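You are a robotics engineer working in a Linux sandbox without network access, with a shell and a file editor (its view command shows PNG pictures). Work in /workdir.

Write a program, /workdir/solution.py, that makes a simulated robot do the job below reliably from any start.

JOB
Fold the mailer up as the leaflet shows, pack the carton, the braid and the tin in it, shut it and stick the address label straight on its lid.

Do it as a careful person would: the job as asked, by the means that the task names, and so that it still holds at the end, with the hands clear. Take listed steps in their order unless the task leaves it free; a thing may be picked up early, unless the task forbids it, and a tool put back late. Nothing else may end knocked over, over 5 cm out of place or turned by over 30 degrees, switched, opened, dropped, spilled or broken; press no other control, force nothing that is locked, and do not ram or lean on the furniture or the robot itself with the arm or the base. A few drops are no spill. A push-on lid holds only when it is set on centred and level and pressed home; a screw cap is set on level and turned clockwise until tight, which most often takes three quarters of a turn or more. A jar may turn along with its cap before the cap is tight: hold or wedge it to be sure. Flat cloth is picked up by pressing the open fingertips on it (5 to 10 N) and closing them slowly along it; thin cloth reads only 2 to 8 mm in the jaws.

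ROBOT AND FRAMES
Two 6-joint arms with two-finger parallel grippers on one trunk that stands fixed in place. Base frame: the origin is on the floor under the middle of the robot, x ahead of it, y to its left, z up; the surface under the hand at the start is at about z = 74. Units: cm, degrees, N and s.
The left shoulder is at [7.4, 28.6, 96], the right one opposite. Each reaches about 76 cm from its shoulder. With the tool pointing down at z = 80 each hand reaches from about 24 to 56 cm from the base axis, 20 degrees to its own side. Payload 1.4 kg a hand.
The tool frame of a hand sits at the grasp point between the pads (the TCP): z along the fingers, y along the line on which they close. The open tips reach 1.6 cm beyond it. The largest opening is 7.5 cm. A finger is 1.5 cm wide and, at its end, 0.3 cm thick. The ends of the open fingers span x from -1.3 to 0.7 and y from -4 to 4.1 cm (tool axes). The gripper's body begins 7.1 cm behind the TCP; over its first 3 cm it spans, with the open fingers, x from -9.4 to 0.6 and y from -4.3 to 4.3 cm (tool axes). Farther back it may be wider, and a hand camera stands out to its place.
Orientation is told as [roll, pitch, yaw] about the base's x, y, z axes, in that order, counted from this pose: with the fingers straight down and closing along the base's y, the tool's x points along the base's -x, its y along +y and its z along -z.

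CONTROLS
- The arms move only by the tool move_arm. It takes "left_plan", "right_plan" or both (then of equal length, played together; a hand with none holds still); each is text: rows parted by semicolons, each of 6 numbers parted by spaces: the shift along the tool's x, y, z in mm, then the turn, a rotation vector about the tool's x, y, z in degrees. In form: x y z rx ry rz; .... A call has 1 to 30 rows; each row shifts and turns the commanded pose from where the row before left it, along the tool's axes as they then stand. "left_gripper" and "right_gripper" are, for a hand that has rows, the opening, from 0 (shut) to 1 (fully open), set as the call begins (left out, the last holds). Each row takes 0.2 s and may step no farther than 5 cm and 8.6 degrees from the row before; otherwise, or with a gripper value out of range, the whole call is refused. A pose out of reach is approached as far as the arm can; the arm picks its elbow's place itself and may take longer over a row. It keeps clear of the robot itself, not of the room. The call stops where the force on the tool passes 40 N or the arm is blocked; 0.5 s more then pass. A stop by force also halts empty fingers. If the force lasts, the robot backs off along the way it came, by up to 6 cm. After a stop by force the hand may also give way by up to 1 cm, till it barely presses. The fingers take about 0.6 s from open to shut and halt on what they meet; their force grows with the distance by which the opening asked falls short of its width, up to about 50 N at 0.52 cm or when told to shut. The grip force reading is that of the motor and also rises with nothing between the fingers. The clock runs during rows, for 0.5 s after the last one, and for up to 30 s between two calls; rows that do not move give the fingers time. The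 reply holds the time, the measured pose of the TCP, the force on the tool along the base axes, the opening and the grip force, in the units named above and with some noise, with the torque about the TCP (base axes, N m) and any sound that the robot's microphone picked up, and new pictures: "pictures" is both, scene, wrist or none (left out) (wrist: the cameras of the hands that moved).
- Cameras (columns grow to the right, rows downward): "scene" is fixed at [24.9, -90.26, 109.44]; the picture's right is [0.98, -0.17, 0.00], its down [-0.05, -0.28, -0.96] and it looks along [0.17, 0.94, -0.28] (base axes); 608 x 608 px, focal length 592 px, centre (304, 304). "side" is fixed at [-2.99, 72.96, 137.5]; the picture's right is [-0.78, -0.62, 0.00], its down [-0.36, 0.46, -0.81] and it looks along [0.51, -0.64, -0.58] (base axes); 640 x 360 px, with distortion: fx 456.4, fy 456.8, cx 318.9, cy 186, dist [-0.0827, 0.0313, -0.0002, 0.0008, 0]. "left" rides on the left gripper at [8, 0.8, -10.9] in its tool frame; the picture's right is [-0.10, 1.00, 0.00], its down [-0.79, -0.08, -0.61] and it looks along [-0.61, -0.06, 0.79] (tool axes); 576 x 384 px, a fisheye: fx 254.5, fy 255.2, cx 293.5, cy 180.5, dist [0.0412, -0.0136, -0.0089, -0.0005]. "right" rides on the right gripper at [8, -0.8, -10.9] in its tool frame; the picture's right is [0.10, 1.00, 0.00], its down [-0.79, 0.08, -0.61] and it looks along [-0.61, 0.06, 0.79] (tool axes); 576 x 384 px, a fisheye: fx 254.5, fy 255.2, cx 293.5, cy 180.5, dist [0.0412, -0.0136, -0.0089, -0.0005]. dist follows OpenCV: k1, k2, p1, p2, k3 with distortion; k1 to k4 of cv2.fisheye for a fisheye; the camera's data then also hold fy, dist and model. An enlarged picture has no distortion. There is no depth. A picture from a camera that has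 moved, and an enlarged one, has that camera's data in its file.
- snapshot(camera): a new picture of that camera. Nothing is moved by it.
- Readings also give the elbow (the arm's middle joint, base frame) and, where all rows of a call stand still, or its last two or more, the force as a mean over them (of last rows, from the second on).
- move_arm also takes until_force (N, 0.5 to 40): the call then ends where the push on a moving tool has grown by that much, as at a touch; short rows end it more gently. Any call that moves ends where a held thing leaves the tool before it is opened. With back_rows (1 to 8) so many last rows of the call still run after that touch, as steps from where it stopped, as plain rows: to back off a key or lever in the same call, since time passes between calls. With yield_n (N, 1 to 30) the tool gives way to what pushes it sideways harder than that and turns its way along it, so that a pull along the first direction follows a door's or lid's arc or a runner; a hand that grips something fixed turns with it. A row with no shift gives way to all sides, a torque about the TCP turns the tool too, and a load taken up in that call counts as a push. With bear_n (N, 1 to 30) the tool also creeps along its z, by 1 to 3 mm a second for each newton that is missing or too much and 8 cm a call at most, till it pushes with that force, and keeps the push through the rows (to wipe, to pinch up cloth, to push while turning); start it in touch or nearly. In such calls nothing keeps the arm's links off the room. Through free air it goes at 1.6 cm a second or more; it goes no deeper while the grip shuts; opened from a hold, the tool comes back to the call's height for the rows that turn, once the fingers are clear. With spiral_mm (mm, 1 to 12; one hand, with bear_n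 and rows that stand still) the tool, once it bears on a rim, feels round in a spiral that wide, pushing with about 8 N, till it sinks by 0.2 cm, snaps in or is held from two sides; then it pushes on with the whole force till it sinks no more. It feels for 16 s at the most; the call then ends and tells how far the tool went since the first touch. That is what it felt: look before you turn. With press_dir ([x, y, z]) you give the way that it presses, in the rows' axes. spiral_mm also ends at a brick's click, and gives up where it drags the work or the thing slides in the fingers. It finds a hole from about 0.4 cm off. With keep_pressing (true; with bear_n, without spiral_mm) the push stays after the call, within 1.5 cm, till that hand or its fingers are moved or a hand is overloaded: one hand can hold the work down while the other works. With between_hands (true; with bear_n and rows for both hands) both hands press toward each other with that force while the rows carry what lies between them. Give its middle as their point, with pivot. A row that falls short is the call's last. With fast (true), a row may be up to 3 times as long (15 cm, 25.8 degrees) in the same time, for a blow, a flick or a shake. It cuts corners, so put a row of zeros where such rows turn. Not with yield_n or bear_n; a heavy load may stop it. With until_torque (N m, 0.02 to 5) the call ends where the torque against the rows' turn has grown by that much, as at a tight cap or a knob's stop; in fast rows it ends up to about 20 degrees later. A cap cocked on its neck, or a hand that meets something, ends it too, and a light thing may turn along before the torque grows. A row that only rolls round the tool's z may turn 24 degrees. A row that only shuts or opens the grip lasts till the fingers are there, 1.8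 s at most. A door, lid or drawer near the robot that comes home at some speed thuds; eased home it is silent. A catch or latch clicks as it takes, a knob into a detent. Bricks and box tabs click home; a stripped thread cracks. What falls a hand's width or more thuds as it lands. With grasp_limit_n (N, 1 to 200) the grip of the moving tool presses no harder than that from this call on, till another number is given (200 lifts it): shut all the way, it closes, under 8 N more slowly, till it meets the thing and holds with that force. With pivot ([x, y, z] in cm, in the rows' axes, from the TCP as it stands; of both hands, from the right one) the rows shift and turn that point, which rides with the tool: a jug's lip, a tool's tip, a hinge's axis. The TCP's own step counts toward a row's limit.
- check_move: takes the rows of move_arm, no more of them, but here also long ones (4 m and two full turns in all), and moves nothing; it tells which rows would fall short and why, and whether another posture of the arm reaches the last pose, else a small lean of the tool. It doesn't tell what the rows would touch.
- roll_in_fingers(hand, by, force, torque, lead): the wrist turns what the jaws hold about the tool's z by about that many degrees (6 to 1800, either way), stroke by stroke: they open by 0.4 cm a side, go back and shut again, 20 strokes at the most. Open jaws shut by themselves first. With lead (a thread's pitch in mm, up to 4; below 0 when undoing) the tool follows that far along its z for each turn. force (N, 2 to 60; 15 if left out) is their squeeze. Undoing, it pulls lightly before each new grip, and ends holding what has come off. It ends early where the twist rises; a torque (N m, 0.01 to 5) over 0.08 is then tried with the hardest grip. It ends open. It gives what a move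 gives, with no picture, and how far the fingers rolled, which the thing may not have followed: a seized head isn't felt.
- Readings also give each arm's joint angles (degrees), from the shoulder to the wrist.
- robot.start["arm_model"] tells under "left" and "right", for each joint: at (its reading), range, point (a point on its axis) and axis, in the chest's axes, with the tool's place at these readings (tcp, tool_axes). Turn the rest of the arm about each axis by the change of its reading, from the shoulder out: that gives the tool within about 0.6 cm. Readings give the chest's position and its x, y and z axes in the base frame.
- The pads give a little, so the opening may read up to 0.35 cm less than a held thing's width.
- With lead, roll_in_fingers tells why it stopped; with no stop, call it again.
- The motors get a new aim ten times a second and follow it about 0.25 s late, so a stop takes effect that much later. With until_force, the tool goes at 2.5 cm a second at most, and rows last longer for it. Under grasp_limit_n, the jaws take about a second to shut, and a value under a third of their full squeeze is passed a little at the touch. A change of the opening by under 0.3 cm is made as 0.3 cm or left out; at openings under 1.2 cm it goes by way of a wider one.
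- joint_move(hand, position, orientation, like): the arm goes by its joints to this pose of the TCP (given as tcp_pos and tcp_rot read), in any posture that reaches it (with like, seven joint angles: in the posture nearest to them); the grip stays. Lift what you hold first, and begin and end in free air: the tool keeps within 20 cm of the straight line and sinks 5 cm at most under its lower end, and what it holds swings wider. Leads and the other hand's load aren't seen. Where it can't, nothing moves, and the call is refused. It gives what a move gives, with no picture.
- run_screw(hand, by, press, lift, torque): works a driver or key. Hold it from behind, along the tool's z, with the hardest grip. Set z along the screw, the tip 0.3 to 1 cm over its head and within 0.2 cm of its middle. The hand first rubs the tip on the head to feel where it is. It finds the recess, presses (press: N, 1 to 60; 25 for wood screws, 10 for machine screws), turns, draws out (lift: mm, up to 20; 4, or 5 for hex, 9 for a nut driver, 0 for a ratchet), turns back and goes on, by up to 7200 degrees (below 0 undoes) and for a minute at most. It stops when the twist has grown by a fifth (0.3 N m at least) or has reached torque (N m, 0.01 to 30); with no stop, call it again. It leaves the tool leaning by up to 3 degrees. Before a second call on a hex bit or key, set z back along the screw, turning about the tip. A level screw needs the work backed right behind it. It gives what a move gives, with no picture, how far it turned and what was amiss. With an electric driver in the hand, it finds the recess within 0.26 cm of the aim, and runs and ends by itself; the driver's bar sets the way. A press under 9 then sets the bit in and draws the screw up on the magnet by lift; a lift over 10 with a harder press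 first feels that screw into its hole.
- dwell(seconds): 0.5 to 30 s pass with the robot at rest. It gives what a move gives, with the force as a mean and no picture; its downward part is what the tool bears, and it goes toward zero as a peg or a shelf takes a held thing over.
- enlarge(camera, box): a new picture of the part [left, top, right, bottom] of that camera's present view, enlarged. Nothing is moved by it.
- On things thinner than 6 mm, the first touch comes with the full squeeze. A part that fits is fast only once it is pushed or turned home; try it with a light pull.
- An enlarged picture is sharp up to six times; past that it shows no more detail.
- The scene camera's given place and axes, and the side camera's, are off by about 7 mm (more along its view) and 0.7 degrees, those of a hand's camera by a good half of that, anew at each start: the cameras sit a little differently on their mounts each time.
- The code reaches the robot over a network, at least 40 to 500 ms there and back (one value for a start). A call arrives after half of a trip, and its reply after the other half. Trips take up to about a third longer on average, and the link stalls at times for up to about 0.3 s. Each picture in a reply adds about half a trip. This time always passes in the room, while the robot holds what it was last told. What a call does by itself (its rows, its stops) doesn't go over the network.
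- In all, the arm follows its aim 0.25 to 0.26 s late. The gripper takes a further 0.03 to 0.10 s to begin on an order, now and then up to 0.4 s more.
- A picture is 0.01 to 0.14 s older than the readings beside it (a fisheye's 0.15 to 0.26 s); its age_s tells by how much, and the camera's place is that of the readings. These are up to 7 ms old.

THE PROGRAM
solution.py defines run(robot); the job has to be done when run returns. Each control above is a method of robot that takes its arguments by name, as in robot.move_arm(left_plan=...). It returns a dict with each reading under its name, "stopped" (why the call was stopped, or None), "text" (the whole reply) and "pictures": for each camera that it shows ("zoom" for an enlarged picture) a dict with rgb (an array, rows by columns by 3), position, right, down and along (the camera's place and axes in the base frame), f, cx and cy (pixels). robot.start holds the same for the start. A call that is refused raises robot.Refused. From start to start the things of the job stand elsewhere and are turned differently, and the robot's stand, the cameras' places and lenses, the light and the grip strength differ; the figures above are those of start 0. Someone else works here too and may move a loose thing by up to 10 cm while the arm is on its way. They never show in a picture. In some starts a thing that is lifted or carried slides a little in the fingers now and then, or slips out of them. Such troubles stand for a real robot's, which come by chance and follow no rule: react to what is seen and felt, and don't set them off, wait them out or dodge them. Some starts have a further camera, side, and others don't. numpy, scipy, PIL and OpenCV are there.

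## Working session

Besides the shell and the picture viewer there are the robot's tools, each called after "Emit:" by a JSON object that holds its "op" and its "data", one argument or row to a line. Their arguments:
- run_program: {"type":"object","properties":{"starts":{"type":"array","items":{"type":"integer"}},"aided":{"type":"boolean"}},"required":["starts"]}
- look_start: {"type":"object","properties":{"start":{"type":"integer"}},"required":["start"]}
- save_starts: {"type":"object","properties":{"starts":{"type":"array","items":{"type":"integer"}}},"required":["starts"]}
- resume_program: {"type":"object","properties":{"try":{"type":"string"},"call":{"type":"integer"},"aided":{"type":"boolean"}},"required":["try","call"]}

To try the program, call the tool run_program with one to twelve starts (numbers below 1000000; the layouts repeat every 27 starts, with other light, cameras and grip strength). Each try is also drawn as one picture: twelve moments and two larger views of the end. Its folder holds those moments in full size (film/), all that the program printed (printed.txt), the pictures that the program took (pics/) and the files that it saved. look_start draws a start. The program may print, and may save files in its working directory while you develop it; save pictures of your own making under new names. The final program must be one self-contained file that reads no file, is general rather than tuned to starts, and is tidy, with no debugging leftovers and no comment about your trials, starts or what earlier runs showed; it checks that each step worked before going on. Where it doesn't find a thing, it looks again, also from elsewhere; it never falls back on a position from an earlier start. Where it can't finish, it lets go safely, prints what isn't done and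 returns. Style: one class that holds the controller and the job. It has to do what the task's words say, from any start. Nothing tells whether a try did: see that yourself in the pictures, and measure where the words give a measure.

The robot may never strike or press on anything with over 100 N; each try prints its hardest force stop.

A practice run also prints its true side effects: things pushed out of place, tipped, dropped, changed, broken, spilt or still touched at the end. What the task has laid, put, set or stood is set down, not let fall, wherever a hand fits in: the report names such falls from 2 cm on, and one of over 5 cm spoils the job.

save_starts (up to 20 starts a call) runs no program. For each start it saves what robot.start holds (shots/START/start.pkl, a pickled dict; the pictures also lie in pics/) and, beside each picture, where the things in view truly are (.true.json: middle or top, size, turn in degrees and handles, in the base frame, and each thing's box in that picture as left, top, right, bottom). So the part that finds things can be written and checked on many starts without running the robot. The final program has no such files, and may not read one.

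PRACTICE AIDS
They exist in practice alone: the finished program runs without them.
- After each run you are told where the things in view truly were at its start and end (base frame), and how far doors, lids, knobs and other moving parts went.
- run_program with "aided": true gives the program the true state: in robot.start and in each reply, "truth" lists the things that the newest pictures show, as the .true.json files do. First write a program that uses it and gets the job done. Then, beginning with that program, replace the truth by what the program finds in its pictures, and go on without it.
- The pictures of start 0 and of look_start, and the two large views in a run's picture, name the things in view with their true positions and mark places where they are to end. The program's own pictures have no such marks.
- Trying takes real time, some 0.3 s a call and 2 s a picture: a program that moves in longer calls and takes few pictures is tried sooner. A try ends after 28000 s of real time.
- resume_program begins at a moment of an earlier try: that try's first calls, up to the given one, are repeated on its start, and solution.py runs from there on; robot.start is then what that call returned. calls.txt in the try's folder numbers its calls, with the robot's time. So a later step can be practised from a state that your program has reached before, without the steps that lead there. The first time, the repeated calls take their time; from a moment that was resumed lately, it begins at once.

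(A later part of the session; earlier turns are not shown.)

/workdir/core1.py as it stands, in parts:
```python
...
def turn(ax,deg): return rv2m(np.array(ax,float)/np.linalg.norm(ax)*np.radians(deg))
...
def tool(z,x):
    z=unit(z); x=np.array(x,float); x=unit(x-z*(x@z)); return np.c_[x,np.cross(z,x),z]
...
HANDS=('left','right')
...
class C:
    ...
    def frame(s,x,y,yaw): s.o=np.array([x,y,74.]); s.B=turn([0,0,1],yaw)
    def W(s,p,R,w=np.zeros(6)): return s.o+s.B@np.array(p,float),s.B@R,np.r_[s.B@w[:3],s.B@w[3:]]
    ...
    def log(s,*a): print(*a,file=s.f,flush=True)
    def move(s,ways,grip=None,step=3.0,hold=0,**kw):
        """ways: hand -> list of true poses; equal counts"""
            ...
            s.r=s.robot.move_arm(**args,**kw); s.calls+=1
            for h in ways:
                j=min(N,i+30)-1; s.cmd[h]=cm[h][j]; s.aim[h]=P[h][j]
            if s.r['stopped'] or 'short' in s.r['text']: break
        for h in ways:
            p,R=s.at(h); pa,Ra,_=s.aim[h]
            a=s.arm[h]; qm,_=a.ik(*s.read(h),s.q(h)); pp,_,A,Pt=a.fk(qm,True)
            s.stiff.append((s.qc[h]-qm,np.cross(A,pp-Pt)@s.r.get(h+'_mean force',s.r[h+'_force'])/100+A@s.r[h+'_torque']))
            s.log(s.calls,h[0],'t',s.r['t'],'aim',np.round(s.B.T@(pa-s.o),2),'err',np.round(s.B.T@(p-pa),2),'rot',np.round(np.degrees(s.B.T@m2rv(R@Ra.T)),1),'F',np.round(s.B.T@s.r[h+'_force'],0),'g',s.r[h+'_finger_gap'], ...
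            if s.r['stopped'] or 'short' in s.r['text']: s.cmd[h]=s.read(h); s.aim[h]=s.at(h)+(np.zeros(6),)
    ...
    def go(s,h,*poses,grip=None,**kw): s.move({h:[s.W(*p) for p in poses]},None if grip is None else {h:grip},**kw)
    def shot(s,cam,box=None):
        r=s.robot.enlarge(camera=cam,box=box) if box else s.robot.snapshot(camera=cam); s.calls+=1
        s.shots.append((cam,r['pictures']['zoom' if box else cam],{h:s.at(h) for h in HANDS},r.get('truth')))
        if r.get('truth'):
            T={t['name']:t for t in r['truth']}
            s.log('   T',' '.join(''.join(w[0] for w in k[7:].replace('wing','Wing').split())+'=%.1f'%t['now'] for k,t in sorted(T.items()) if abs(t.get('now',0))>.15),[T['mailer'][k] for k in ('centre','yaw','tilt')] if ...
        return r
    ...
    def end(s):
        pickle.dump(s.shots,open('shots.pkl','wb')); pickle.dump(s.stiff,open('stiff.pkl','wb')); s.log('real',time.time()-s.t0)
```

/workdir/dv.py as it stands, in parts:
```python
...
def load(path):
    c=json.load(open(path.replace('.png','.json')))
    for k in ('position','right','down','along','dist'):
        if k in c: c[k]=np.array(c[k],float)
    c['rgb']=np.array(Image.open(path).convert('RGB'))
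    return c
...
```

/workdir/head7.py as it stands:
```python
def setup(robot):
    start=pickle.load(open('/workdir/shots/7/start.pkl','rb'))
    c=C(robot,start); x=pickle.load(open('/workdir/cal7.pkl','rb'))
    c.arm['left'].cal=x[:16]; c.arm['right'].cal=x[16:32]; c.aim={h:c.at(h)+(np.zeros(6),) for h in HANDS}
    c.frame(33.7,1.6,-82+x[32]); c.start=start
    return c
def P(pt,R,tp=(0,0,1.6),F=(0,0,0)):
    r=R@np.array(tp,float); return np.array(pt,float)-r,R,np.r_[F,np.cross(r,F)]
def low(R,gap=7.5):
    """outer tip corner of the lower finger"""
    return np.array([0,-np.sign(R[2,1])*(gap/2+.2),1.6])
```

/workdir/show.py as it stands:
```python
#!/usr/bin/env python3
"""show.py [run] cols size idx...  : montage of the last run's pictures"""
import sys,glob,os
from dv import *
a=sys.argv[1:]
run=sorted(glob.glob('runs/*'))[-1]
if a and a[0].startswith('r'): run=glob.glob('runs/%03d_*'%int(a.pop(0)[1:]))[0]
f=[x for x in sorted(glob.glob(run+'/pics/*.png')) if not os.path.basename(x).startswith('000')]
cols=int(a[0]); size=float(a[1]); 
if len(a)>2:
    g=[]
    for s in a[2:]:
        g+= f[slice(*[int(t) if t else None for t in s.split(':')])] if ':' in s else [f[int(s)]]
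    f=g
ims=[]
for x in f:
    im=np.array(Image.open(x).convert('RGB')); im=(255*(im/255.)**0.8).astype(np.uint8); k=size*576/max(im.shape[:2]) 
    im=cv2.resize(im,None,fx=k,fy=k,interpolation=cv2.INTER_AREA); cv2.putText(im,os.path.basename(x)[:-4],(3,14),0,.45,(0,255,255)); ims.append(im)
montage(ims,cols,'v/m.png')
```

View /workdir/v/m.png

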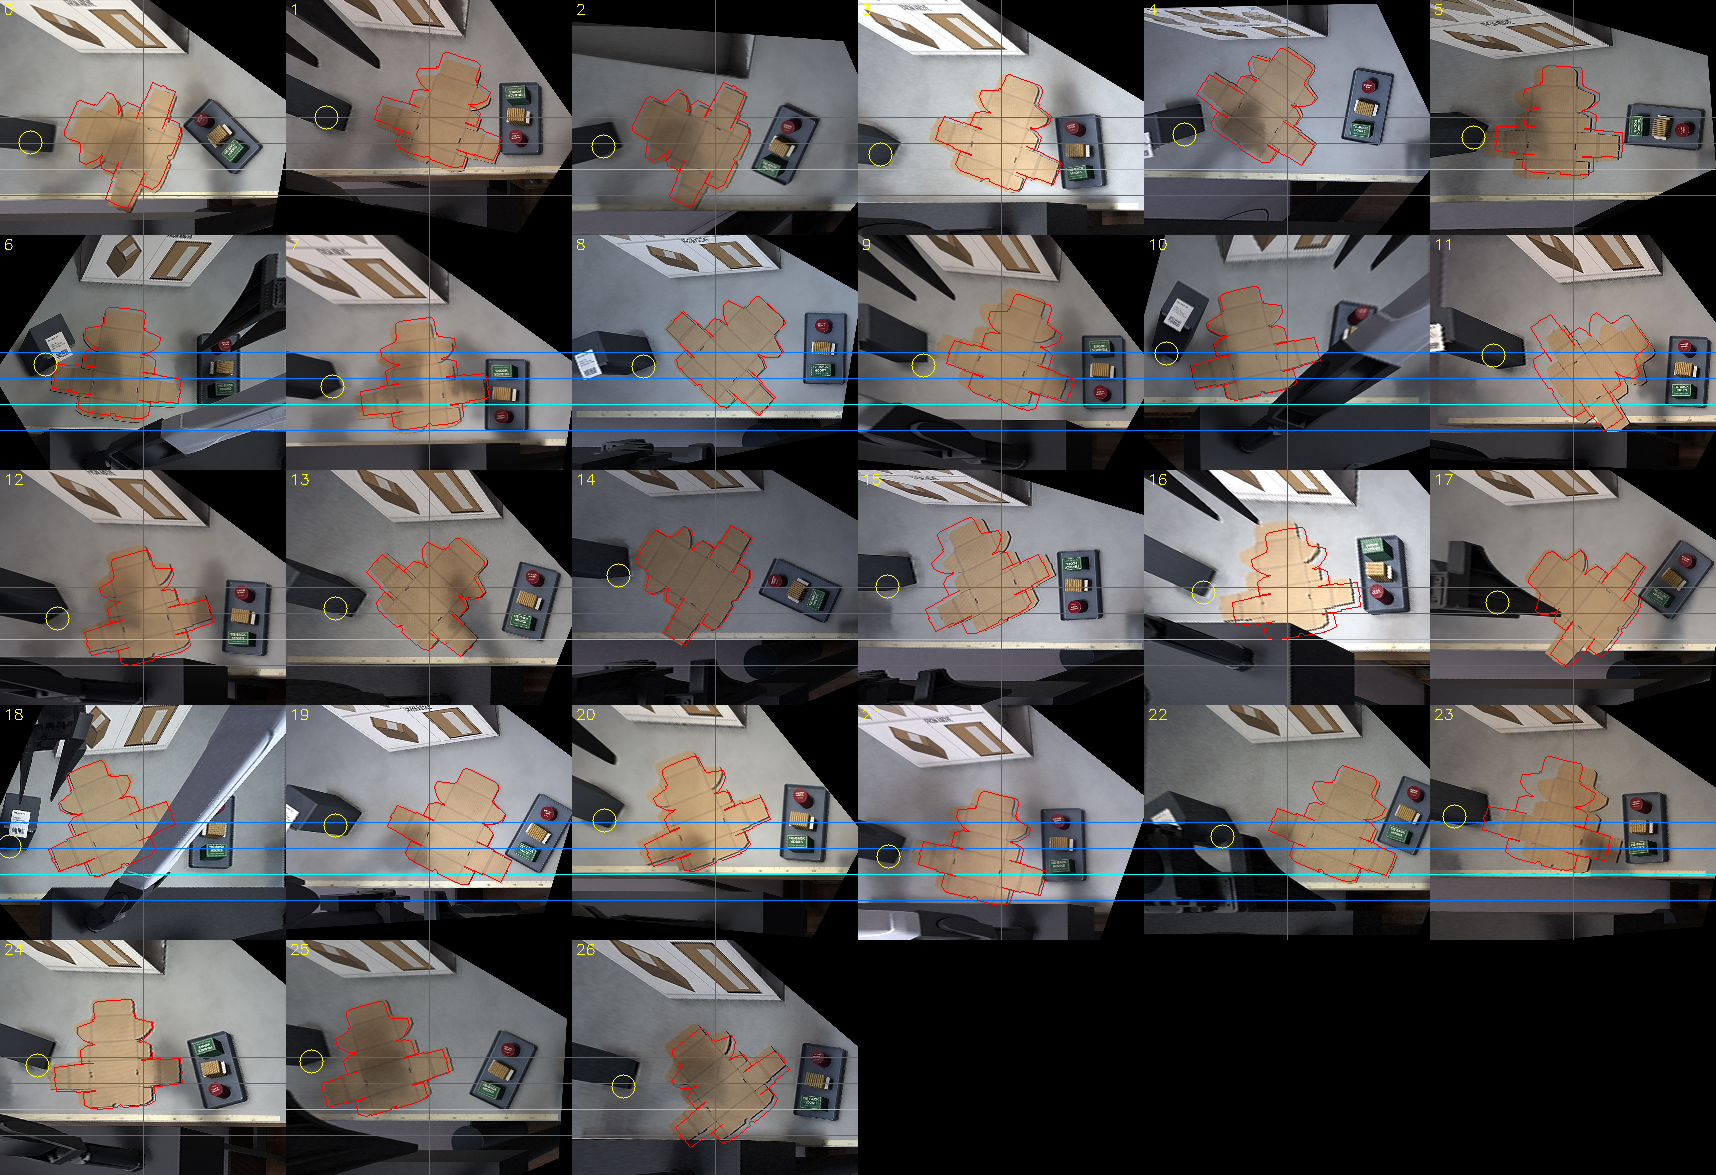

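```bash
cd /workdir && cat >> head7.py <<'E'
import glob
SG={'left':-1,'right':1}
def rad(a): return np.radians(a)
def side(h,tilt,pitch=0):
    """closing along u, tip leading inward, pitched forward"""
    return turn([0,1,0],SG[h]*tilt)@turn([1,0,0],pitch)@tool([0,0,-1],[0,-1,0])
def both(c,f,grip=None,hands=HANDS,**kw): c.move({h:[c.W(*p) for p in f(h,SG[h])] for h in hands},None if grip is None else {h:grip for h in hands},**kw)
def look(c,cam='scene',sync=True):
    r=c.shot(cam); T={t['name']:t for t in r['truth']}
    if sync and 'mailer' in T: c.frame(*T['mailer']['centre'][:2],T['mailer']['yaw'])
    return T
def zoom(c,cam,pt=(0,0,5),half=20):
    r=c.zoom(cam,c.o+c.B@np.array(pt,float),half,c.start); return {t['name']:t for t in r['truth']}
def stages(robot,fs):
    c=setup(robot); k0=0
    if robot.start['t']>0.5:
        best=min(((abs(d['t']-robot.start['t']),-i,d) for i,f in enumerate(sorted(glob.glob('/workdir/runs/*/ck*.pkl'))) for d in [pickle.load(open(f,'rb'))] if np.allclose(d['pos'],robot.start['left_tcp_pos']+robot.start['right_tcp_pos'],atol=.3)),key=lambda x:x[:2])[2]
        c.cmd,c.aim,c.o,c.B,c.calls,k0=[best[k] for k in ('cmd','aim','o','B','calls','k')]
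    for k,f in enumerate(fs):
        if k<k0: continue
        c.log('==',f.__name__,'from call',c.calls); f(c)
        c.r=c.robot.dwell(seconds=.5); c.calls+=1
        pickle.dump(dict(t=c.r['t'],pos=c.r['left_tcp_pos']+c.r['right_tcp_pos'],cmd=c.cmd,aim=c.aim,o=c.o,B=c.B,calls=c.calls,k=k+1),open('ck%d.pkl'%k,'wb'))
    c.log('== end at call',c.calls); c.end()
E
cat > st1.py <<'E'
def drag(c):
    R=side('right',0)
    c.go('left',P([-16,-4,14],side('left',15)))
    c.go('right',P([2,0,5],R)); c.go('right',P([2,0,.3],R,F=[0,0,-10]),hold=2)
    c.frame(37,3.5,-90)
    c.go('right',P([2,0,.3],R,F=[0,0,-10]),step=1,hold=2)
    c.go('right',P([2,0,4],R),P([16,-4,10],R)); look(c)
def crease(c,v,hinge,edge,gap=3.5,pitch=0,top=180):
    def pose(h,a,r,f=0,tilt=20,dn=0,z0=0):
        R=side(h,tilt,pitch); g=SG[h]; a=rad(a)
        return P([g*(hinge+r*np.cos(a)),v,z0+r*np.sin(a)],R,low(R,gap),[-g*f*np.cos(a),0,-f*np.sin(a)-dn])
    both(c,lambda h,g:[pose(h,0,edge+.7,z0=4)],grip=gap/7.5)
    both(c,lambda h,g:[pose(h,0,edge+.7,z0=1),pose(h,0,edge+.7,dn=8)],hold=3)
    both(c,lambda h,g:[pose(h,0,edge+.2,5,dn=3)]*2+[pose(h,0,edge+.2,10,dn=2)]*3+[pose(h,a,edge+.15,10) for a in (4,10,17,24,31,38,45)],step=.25)
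    look(c,'right',0)
    both(c,lambda h,g:[pose(h,60,edge-.5,5)]+[pose(h,a,edge-1.1,tilt=20+(a-75)/10,z0=.15) for a in range(75,166,15)]+[pose(h,top,edge-1.1,tilt=30,z0=.6,dn=5)],step=1,hold=2)
    look(c,'right',0)
    both(c,lambda h,g:[pose(h,a,edge-.5,tilt=25,z0=.3) for a in (150,120,90,65)]+[pose(h,65,edge+5,tilt=20)],step=2)
    look(c,'right')
def fears(c): crease(c,-8,9,4.65)
def bears(c): crease(c,8,9,4.65,pitch=10)
def back(c):
    c.go('right',P([14,-1,6],side('right',10)),grip=0)
    c.go('right',P([14,-1,.3],side('right',10),F=[0,0,-20]))
    def pose(a,pitch,F=(0,0,0)):
        q=turn([1,0,0],a)@[0,3.3,3.0]; return P([-9,5.15+q[1],.15+q[2]],side('left',0,pitch),(0,0,.6),F)
    p=pose(0,0)
    c.go('left',(p[0]+[0,0,5],)+p[1:],grip=.4); c.go('left',p); c.go('left',p,grip=0,hold=4,grasp_limit_n=15)
    c.go('left',*[pose(a,a/2) for a in (15,30,45)],step=1); look(c,'left',0); zoom(c,'scene')
    c.go('left',*[pose(a,a/2) for a in (60,75,90)],step=1); look(c,'left',0); zoom(c,'scene')
    c.go('left',pose(92,45,[0,0,-8]),step=1); look(c,'right',0)
def release(c):
    p=c.aim['left']; c.move({'left':[p]},{'left':.4},hold=4); zoom(c,'scene')
    c.move({'left':[(p[0]-8*p[1][:,2],p[1],np.zeros(6))]}); look(c,'left',0); zoom(c,'scene')
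E
cat core1.py head7.py st1.py - > solution.py <<'E'
def run(robot): stages(robot,[drag,fears,bears,back,release])
E
cat > lg.sh <<'E'
#!/bin/bash
cat $(ls -d /workdir/runs/* | tail -1)/log.txt | sed -e 's/  */ /g; s/\[ /[/g; s/ \]/]/g; s/\. / /g; s/\.\]/]/g' | cut -c1-190
E
chmod +x lg.sh
```

```text
(no output)
```

Emit:
{"op": "run_program", "data": {
  "starts": [7],
  "aided": true
}}

```text
start 7: the program ran to its end; ended at 56 s after 45 calls; force stops 1, the hardest at 40 N; side effects: parcel right side is still touched; picture: runs/016_start7/film.png
truly, at the start (base frame, cm): mailer middle [33.7, 1.6, 74.1], turned -82.0 degrees; carton middle [42.6, -32.0, 75.2], turned 92.0 degrees; mailer inside top [34.1, 1.6, 74.3], turned -82.0 degrees; braid middle [34.4, -31.8, 75.2], turned 85.0 degrees; tin middle [26.1, -31.6, 75.2], turned 97.0 degrees; address label middle [36.9, 37.2, 81.5], turned -68.0 degrees; mailer front wall middle [25.0, 0.4, 74.1], turned to -0.0 degrees (shut 90.0, open 0.0); mailer left front ear middle [23.7, 11.6, 74.1], turned to -0.0 degrees (shut 90.0, open 0.0); mailer left outer wall middle [32.0, 14.5, 74.1], turned to -0.0 degrees (shut 90.0, open 0.0); mailer left wall top middle [31.5, 18.4, 74.1], turned to 0.0 degrees (shut 90.0, open 0.0); mailer right front ear middle [26.6, -10.7, 74.1], turned to -0.0 degrees (shut 90.0, open 0.0); mailer right wall top middle [36.0, -15.3, 74.1], turned to 0.0 degrees (shut 90.0, open 0.0); mailer right inner wall middle [36.5, -19.1, 74.1], turned to 0.0 degrees (shut 90.0, open 0.0); mailer back wall middle [42.5, 2.7, 74.1], turned to -0.0 degrees (shut 90.0, open 0.0); mailer right outer wall middle [35.4, -11.3, 74.1], turned to -0.0 degrees (shut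 90.0, open 0.0); mailer left back ear middle [40.8, 13.9, 74.1], turned to 0.0 degrees (shut 90.0, open 0.0)
truly, at the end (base frame, cm): mailer middle [34.2, 2.1, 74.2], turned -82.0 degrees; carton middle [42.6, -32.0, 75.2], turned 92.0 degrees; mailer inside top [34.6, 2.1, 74.3], turned -82.0 degrees; braid middle [34.4, -31.8, 75.2], turned 85.0 degrees; tin middle [26.1, -31.6, 75.2], turned 97.0 degrees; address label middle [36.9, 37.2, 81.5], turned -68.0 degrees; mailer right wall top middle [36.5, -14.8, 74.1], turned to 0.9 degrees (shut 90.0, open 0.0); mailer right outer wall middle [35.9, -10.8, 74.1], turned to -0.0 degrees (shut 90.0, open 0.0); mailer left outer wall middle [32.4, 15.0, 74.2], turned to -0.0 degrees (shut 90.0, open 0.0); mailer right inner wall middle [37.0, -18.6, 74.2], turned to -0.0 degrees (shut 90.0, open 0.0); mailer left wall top middle [31.9, 18.9, 74.2], turned to 0.0 degrees (shut 90.0, open 0.0); mailer right front ear middle [27.1, -10.2, 74.2], turned to 0.0 degrees (shut 90.0, open 0.0); mailer left front ear middle [24.1, 12.1, 74.2], turned to 0.0 degrees (shut 90.0, open 0.0); mailer left back ear middle [41.3, 14.4, 74.2], turned to 0.1 degrees (shut 90.0, open 0.0); mailer right back ear middle [44.3, -7.9, 74.2], turned to 0.3 degrees (shut 90.0, open 0.0); mailer left inner wall middle [31.4, 22.8, 74.2], turned to 0.0 degrees (shut 90.0, open 0.0)
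truly, parts that move: mailer front wall turns from 90 (shut) to 0 (open) degrees: -0 at the start, -0 to -0 on the way, -0 at the end; mailer left front ear turns from 90 (shut) to 0 (open) degrees: -0 at the start, -0 to -0 on the way, 0 at the end; mailer left outer wall turns from 90 (shut) to 0 (open) degrees: -0 at the start, -0 to -0 on the way, -0 at the end; mailer left wall top turns from 90 (shut) to 0 (open) degrees: 0 at the start, 0 to 0 on the way, 0 at the end; mailer right front ear turns from 90 (shut) to 0 (open) degrees: -0 at the start, -0 to -0 on the way, 0 at the end; mailer right wall top turns from 90 (shut) to 0 (open) degrees: 0 at the start, 0 to 0.9 on the way, 0.9 at the end; mailer right inner wall turns from 90 (shut) to 0 (open) degrees: 0 at the start, 0 to 0 on the way, -0 at the end; mailer back wall turns from 90 (shut) to 0 (open) degrees: -0 at the start, -0 to -0 on the way, -0 at the end
```

```bash
cd /workdir && ./lg.sh; python3 show.py 4 0.65 1:
```

```text
== drag from call 0
1 l t 1.8 aim [-16.41 -4 15.55] err [-0 0.07 0.09] rot [0.2 0.5 0.2] F [1 3 0] g 7.5 
2 r t 4.4 aim [2 -0 6.6] err [0.18 0.03 0.03] rot [0.1 -0 0.1] F [5 -5 0] g 7.5 
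3 r t 5.8 aim [2 -0 1.9] err [0.4 -0.1 -0.13] rot [-0.4 -0.3 -0.1] F [2 -2 14] g 7.49 
4 r t 7.5 aim [2 -0 1.9] err [2.05 -2.68 0.07] rot [-6.4 -3.7 2.5] F [6 -8 14] g 7.47 
5 r t 9.7 aim [16 -4 11.6] err [0.03 0.08 -0.14] rot [-0.3 0 -0.3] F [-2 4 -1] g 7.5 
 T [[34.1, 1.9, 74.2], -83.0, 0]
== fears from call 7
8 l t 12.2 aim [-13.06 -8 6.17] err [0.02 0.21 0.07] rot [0.2 0.4 -0.2] F [-0 0 2] g 3.5 
8 r t 12.2 aim [13.06 -8 6.17] err [0.15 -0.2 -0.15] rot [0 -0.4 -0.3] F [-1 3 -1] g 3.5 
9 l t 13.2 aim [-13.06 -8 2.17] err [-0.29 -0.04 0.55] rot [0.1 0.4 0] F [1 -1 3] g 3.5 ["left hand out of reach, approached as far as the arm can: row 2 (row 2: the arm would meet the robot
9 r t 13.2 aim [13.06 -8 2.17] err [0.53 -0.12 -0.13] rot [-0.2 -1.3 -0] F [2 -2 20] g 3.48 ["left hand out of reach, approached as far as the arm can: row 2 (row 2: the arm would meet the r
10 l t 14.3 aim [-11.11 -8 5.56] err [-2.02 0.05 -2.84] rot [0.2 0.4 -0.3] F [-2 -1 2] g 3.5 ["left hand out of reach, approached as far as the arm can: row 2 (row 2: the arm would meet the 
10 r t 14.3 aim [11.11 -8 5.56] err [2.33 -0.17 -3.51] rot [-0.2 -1.6 0.2] F [6 1 18] g 3.5 ["left hand out of reach, approached as far as the arm can: row 2 (row 2: the arm would meet the r
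 T [[34.1, 1.9, 74.2], -83.0, 0]
12 l t 18.0 aim [-4.56 -8 2.96] err [-0.23 0 0.65] rot [0.5 1.6 0] F [-0 -0 1] g 3.5 ["left hand out of reach, approached as far as the arm can: row 15 (row 15: the arm would meet the robot'
12 r t 18.0 aim [4.56 -8 2.96] err [-0.38 0.1 -0.33] rot [0.6 0.3 0.2] F [3 3 10] g 3.48 ["left hand out of reach, approached as far as the arm can: row 15 (row 15: the arm would meet the ro
 T [[34.1, 1.9, 74.2], -83.0, 0]
14 l t 20.8 aim [-11.79 -8 10.92] err [0.28 0.21 -0.16] rot [-0.8 -0.8 0.3] F [1 2 -2] g 3.5 
14 r t 20.8 aim [11.79 -8 10.92] err [0.2 -0.09 -0.31] rot [0.5 -1 -0.3] F [-1 -1 -1] g 3.5 
 T [[34.1, 1.9, 74.2], -83.0, 0]
== bears from call 16
17 l t 23.7 aim [-13.06 7.72 6.15] err [0.09 0.2 -0.21] rot [-0.7 -0.6 0.1] F [-1 -4 1] g 3.5 
17 r t 23.7 aim [13.06 7.72 6.15] err [0.24 -0.15 0.15] rot [0.2 -0.5 -0.1] F [-1 -6 -0] g 3.5 
18 l t 24.9 aim [-13.06 7.72 2.15] err [-0.17 -0.25 0.09] rot [-1.5 0.1 0.1] F [-0 0 3] g 3.5 stopped in row 4 (left hand): the force on the tool passed its limit at 40 N (the readings are f
18 r t 24.9 aim [13.06 7.72 2.15] err [0.52 -0.78 0.14] rot [-0.8 -1.5 -0.1] F [0 -2 1] g 3.5 stopped in row 4 (left hand): the force on the tool passed its limit at 40 N (the readings are f
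19 l t 31.6 aim [-11.1 7.72 5.54] err [1.43 -0.42 -0.05] rot [-0.8 -3.6 -0.8] F [-1 -0 -2] g 3.5 ['stops so far: 1, the hardest at 40 N']
19 r t 31.6 aim [11.1 7.72 5.54] err [-1.5 -0.5 -0.23] rot [-1.1 3.6 1] F [1 -1 -2] g 3.5 ['stops so far: 1, the hardest at 40 N']
 T [[34.2, 2.1, 74.2], -82.0, 0]
21 l t 34.9 aim [-4.55 7.72 2.94] err [-0.56 -0.18 -0.44] rot [-0.5 1.2 0] F [-5 1 12] g 3.48 ['stops so far: 1, the hardest at 40 N']
21 r t 34.9 aim [4.55 7.72 2.94] err [0.62 -0.21 -0.39] rot [-0.3 -1.7 -0.5] F [2 2 9] g 3.48 ['stops so far: 1, the hardest at 40 N']
 T rbe=0.3 [[34.2, 2.1, 74.2], -82.0, 0]
23 l t 37.4 aim [-11.78 7.72 10.89] err [0.1 0.05 -0.18] rot [-0.1 0 0.2] F [1 1 -3] g 3.5 ['stops so far: 1, the hardest at 40 N']
23 r t 37.4 aim [11.78 7.72 10.89] err [-0.06 0.08 -0.2] rot [0.3 -0 -0.3] F [1 1 -2] g 3.5 ['stops so far: 1, the hardest at 40 N']
 T rbe=0.3 [[34.2, 2.1, 74.1], -82.0, 0]
== back from call 25
26 r t 39.9 aim [14.28 -1 7.58] err [-0.02 0.09 -0.09] rot [0.1 0.1 -0.3] F [-1 5 -2] g 0.0 ['stops so far: 1, the hardest at 40 N']
27 r t 40.9 aim [14.28 -1 1.88] err [0.95 -0.58 -0.53] rot [-0.4 -3.5 0.1] F [3 1 29] g 0.0 ['stops so far: 1, the hardest at 40 N']
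28 l t 42.0 aim [-9 8.45 8.75] err [-0.02 0.05 -0.04] rot [0.1 -0.2 -0.1] F [-5 -5 2] g 3.0 ['stops so far: 1, the hardest at 40 N']
29 l t 43.0 aim [-9 8.45 3.75] err [-0.19 0.01 -0.08] rot [0.1 0 0] F [-1 -3 2] g 3.0 ['stops so far: 1, the hardest at 40 N']
30 l t 46.0 aim [-9 8.45 3.75] err [-0.3 0.04 -0.22] rot [0.1 0.3 0.1] F [-0 1 0] g 0.0 ['stops so far: 1, the hardest at 40 N']
31 l t 47.8 aim [-9 5.13 5.16] err [-0.2 0.03 -0.11] rot [-0.3 0.4 0.1] F [1 1 -1] g 0.0 ['stops so far: 1, the hardest at 40 N']
 T rbe=0.3 rwt=0.9 [[34.2, 2.1, 74.2], -82.0, 0]
 T rbe=0.3 rwt=0.9 [[34.2, 2.1, 74.2], -82.0, 0]
34 l t 49.8 aim [-9 1.73 3.87] err [-0.04 0.08 -0.15] rot [-0.2 0.4 -0.2] F [-0 1 3] g 0.0 ['stops so far: 1, the hardest at 40 N']
 T rbe=0.3 rwt=0.9 [[34.2, 2.1, 74.2], -82.0, 0]
 T rbe=0.3 rwt=0.9 [[34.2, 2.1, 74.2], -82.0, 0]
37 l t 50.7 aim [-9 1.61 3.77] err [-0.94 -1.37 -1.19] rot [-3.4 2.1 -1.1] F [-0 -0 1] g 0.0 ['stops so far: 1, the hardest at 40 N']
 T rbe=0.3 rwt=0.9 [[34.2, 2.1, 74.2], -82.0, 0]
== release from call 39
40 l t 53.6 aim [-9 1.61 3.77] err [-1.02 -1.36 -1.27] rot [-3.7 2.5 -0.9] F [-0 -0 1] g 3.0 ['stops so far: 1, the hardest at 40 N']
 T rbe=0.3 rwt=0.9 [[34.2, 2.1, 74.2], -82.0, 0]
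42 l t 54.4 aim [-9 -4.04 9.42] err [-0.77 3.6 -6.04] rot [-3.6 1.7 -1.2] F [1 2 -2] g 3.0 ["left hand out of reach, approached as far as the arm can: row 1 (row 1: the arm would meet the ro
 T rbe=0.3 rwt=0.9 [[34.2, 2.1, 74.2], -82.0, 0]
 T rbe=0.3 rwt=0.9 [[34.2, 2.1, 74.2], -82.0, 0]
== end at call 45
real 68.58918309211731
```

View /workdir/v/m.png

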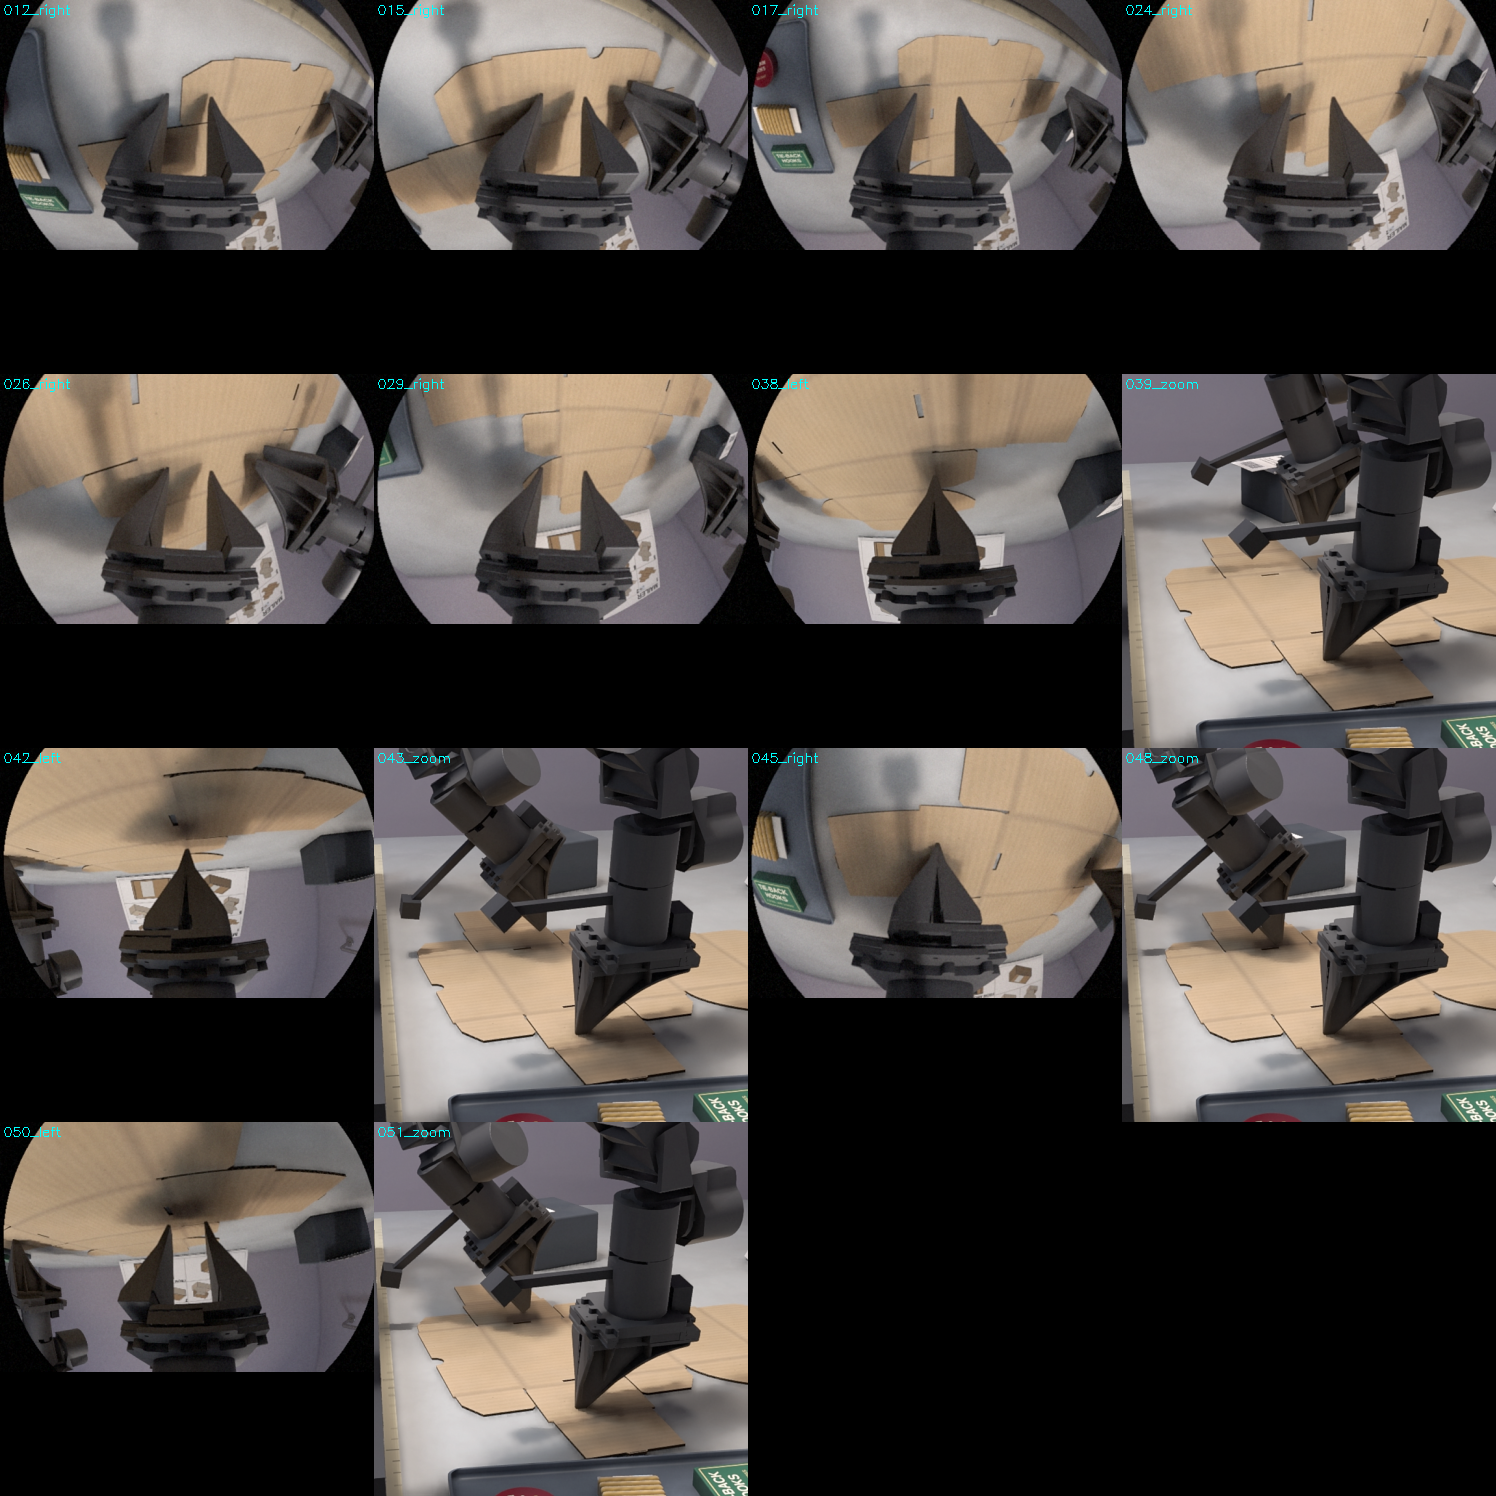

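```bash
cd /workdir && cat > t.py <<'E'
import pickle,glob,numpy as np,cv2
from PIL import Image
D=[]
for r in (15,16):
    D+=pickle.load(open(glob.glob('runs/%03d_*'%r)[0]+'/stiff.pkl','rb'))
d=np.array([x[0] for x in D]); t=np.array([x[1] for x in D])
im=np.full((500,1200,3),255,np.uint8)
for j in range(6):
    x=np.radians(d[:,j]); y=-t[:,j]; ok=np.abs(d[:,j])<(1.5 if j<3 else 9)
    k=(x[ok]@y[ok])/(x[ok]@x[ok]); print(j,round(k,1),round((y[ok]@y[ok])/(x[ok]@y[ok]),1),np.std(y[ok]-k*x[ok]).round(2))
    ox,oy=200+400*(j%3),125+250*(j//3); sx=120 if j<3 else 22; sy=12 if j<3 else 45
    cv2.line(im,(ox-190,oy),(ox+190,oy),(200,200,200)); cv2.line(im,(ox,oy-120),(ox,oy+120),(200,200,200))
    for a,b in zip(d[ok,j],y[ok]): cv2.circle(im,(int(ox+a*sx),int(oy-b*sy)),2,(255,0,0),-1)
Image.fromarray(im).save('v/m.png')
E
python3 t.py; grep -h "" runs/016_start7/calls.txt | sed -n 9p | cut -c1-600
```

```text
0 94.5 347.4 0.75
1 141.7 361.9 1.41
2 97.6 336.9 1.2
3 13.7 39.4 0.65
4 11.4 15.4 0.29
5 5.3 12.3 0.13
9 13.2 s move_arm
```

View /workdir/v/m.png

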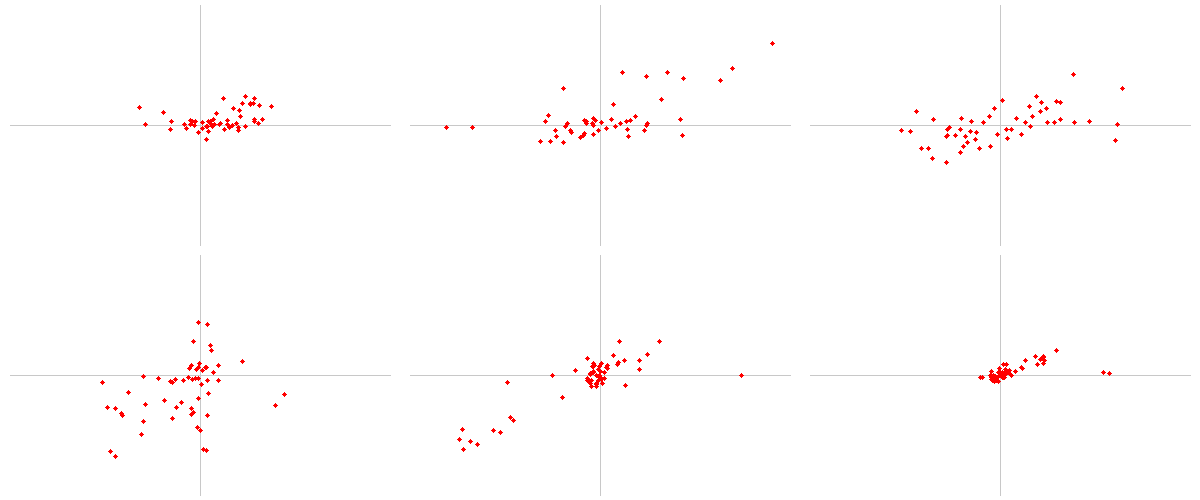

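```bash
cd /workdir && sed -i "s/,s.r\['stopped'\] or '',s.extra() or '')/,(s.r['stopped'] or '')[:60],*[l[:4]+l[50:130] for l in s.extra() if not l.startswith('stops so')])/" core1.py && cat core1.py head7.py - > solution.py <<'E'
def stiff(c):
    for h,tilt,pitch,pt in (('right',0,0,[20,-9]),('left',25,20,[-19,11])):
        R=side(h,tilt,pitch); x,y=pt
        c.go(h,P([x,y,3],R),grip=0); c.go(h,P([x,y,1],R),hold=2)
        for d in ([0,0,.5],[0,0,.2],[0,0,0],[0,0,-.2],[0,0,-.5],[0,0,-1],[1,0,-1],[2,0,-1],[0,0,-1],[-1.5,0,-1],[0,0,-1],[0,1,-1],[0,2,-1],[0,0,-1],[0,-1.5,-1],[0,0,-1],[0,0,-.5],[0,0,0],[0,0,.5]):
            c.go(h,P(np.add([x,y,0],d),R),hold=3,step=.5)
        c.go(h,P([x,y,12],R))
def drag(c):
    R=side('right',0)
    for goal,dz in (((37,3.5,-90),0),((42,3,-80),-.2),((37,3.5,-90),-.1)):
        c.go('right',P([2,0,4],R),grip=1); c.go('right',P([2,0,1],R)); c.go('right',P([2,0,.3+dz],R),hold=2,step=.3)
        c.frame(*goal)
        c.go('right',P([2,0,.3+dz],R),step=.7,hold=2)
        c.go('right',P([2,0,1.5],R),step=.3); c.go('right',P([2,0,6],R)); look(c)
def run(robot): stages(robot,[stiff,drag])
E
```

```text
(no output)
```

Emit:
{"op": "run_program", "data": {
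  "starts": [7],
  "aided": true
}}

```text
start 7: the program ran to its end; ended at 97 s after 67 calls; force stops 5, the hardest at 50 N; side effects: none; picture: runs/017_start7/film.png
truly, at the start (base frame, cm): mailer middle [33.7, 1.6, 74.1], turned -82.0 degrees; carton middle [42.6, -32.0, 75.2], turned 92.0 degrees; mailer inside top [34.1, 1.6, 74.3], turned -82.0 degrees; braid middle [34.4, -31.8, 75.2], turned 85.0 degrees; tin middle [26.1, -31.6, 75.2], turned 97.0 degrees; address label middle [36.9, 37.2, 81.5], turned -68.0 degrees; mailer front wall middle [25.0, 0.4, 74.1], turned to -0.0 degrees (shut 90.0, open 0.0); mailer left front ear middle [23.7, 11.6, 74.1], turned to -0.0 degrees (shut 90.0, open 0.0); mailer left outer wall middle [32.0, 14.5, 74.1], turned to -0.0 degrees (shut 90.0, open 0.0); mailer left wall top middle [31.5, 18.4, 74.1], turned to 0.0 degrees (shut 90.0, open 0.0); mailer right front ear middle [26.6, -10.7, 74.1], turned to -0.0 degrees (shut 90.0, open 0.0); mailer right wall top middle [36.0, -15.3, 74.1], turned to 0.0 degrees (shut 90.0, open 0.0); mailer right inner wall middle [36.5, -19.1, 74.1], turned to 0.0 degrees (shut 90.0, open 0.0); mailer back wall middle [42.5, 2.7, 74.1], turned to -0.0 degrees (shut 90.0, open 0.0); mailer right outer wall middle [35.4, -11.3, 74.1], turned to -0.0 degrees (shut 90.0, open 0.0); mailer left back ear middle [40.8, 13.9, 74.1], turned to 0.0 degrees (shut 90.0, open 0.0)
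truly, at the end (base frame, cm): mailer middle [35.0, 2.0, 74.1], turned -83.0 degrees; carton middle [42.6, -32.0, 75.2], turned 92.0 degrees; mailer inside top [35.4, 2.1, 74.3], turned -83.0 degrees; braid middle [34.4, -31.8, 75.2], turned 85.0 degrees; tin middle [26.1, -31.6, 75.2], turned 97.0 degrees; address label middle [36.9, 37.2, 81.5], turned -68.0 degrees; mailer back wall middle [43.8, 3.1, 74.2], turned to 0.0 degrees (shut 90.0, open 0.0); mailer front wall middle [26.3, 1.0, 74.2], turned to 0.0 degrees (shut 90.0, open 0.0); mailer right outer wall middle [36.6, -10.9, 74.2], turned to 0.0 degrees (shut 90.0, open 0.0); mailer right back ear middle [45.0, -8.1, 74.2], turned to 0.0 degrees (shut 90.0, open 0.0); mailer left back ear middle [42.3, 14.3, 74.2], turned to 0.0 degrees (shut 90.0, open 0.0); mailer left inner wall middle [32.5, 22.8, 74.2], turned to 0.0 degrees (shut 90.0, open 0.0); mailer left wall top middle [33.0, 18.9, 74.2], turned to 0.0 degrees (shut 90.0, open 0.0); mailer left outer wall middle [33.5, 14.9, 74.2], turned to 0.0 degrees (shut 90.0, open 0.0); mailer right front ear middle [27.8, -10.2, 74.2], turned to 0.0 degrees (shut 90.0, open 0.0); mailer lid middle [52.4, 4.2, 74.2], turned to -0.0 degrees (shut 90.0, open 0.0)
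truly, parts that move: mailer front wall turns from 90 (shut) to 0 (open) degrees: -0 at the start, -0 to -0 on the way, 0 at the end; mailer left front ear turns from 90 (shut) to 0 (open) degrees: -0 at the start, -0 to -0 on the way, -0 at the end; mailer left outer wall turns from 90 (shut) to 0 (open) degrees: -0 at the start, -0 to -0 on the way, 0 at the end; mailer left wall top turns from 90 (shut) to 0 (open) degrees: 0 at the start, 0 to 0 on the way, 0 at the end; mailer right front ear turns from 90 (shut) to 0 (open) degrees: -0 at the start, -0 to -0 on the way, 0 at the end; mailer right wall top turns from 90 (shut) to 0 (open) degrees: 0 at the start, 0 to 0 on the way, 0 at the end; mailer right inner wall turns from 90 (shut) to 0 (open) degrees: 0 at the start, 0 to 0 on the way, 0 at the end; mailer back wall turns from 90 (shut) to 0 (open) degrees: -0 at the start, -0 to -0 on the way, 0 at the end
```

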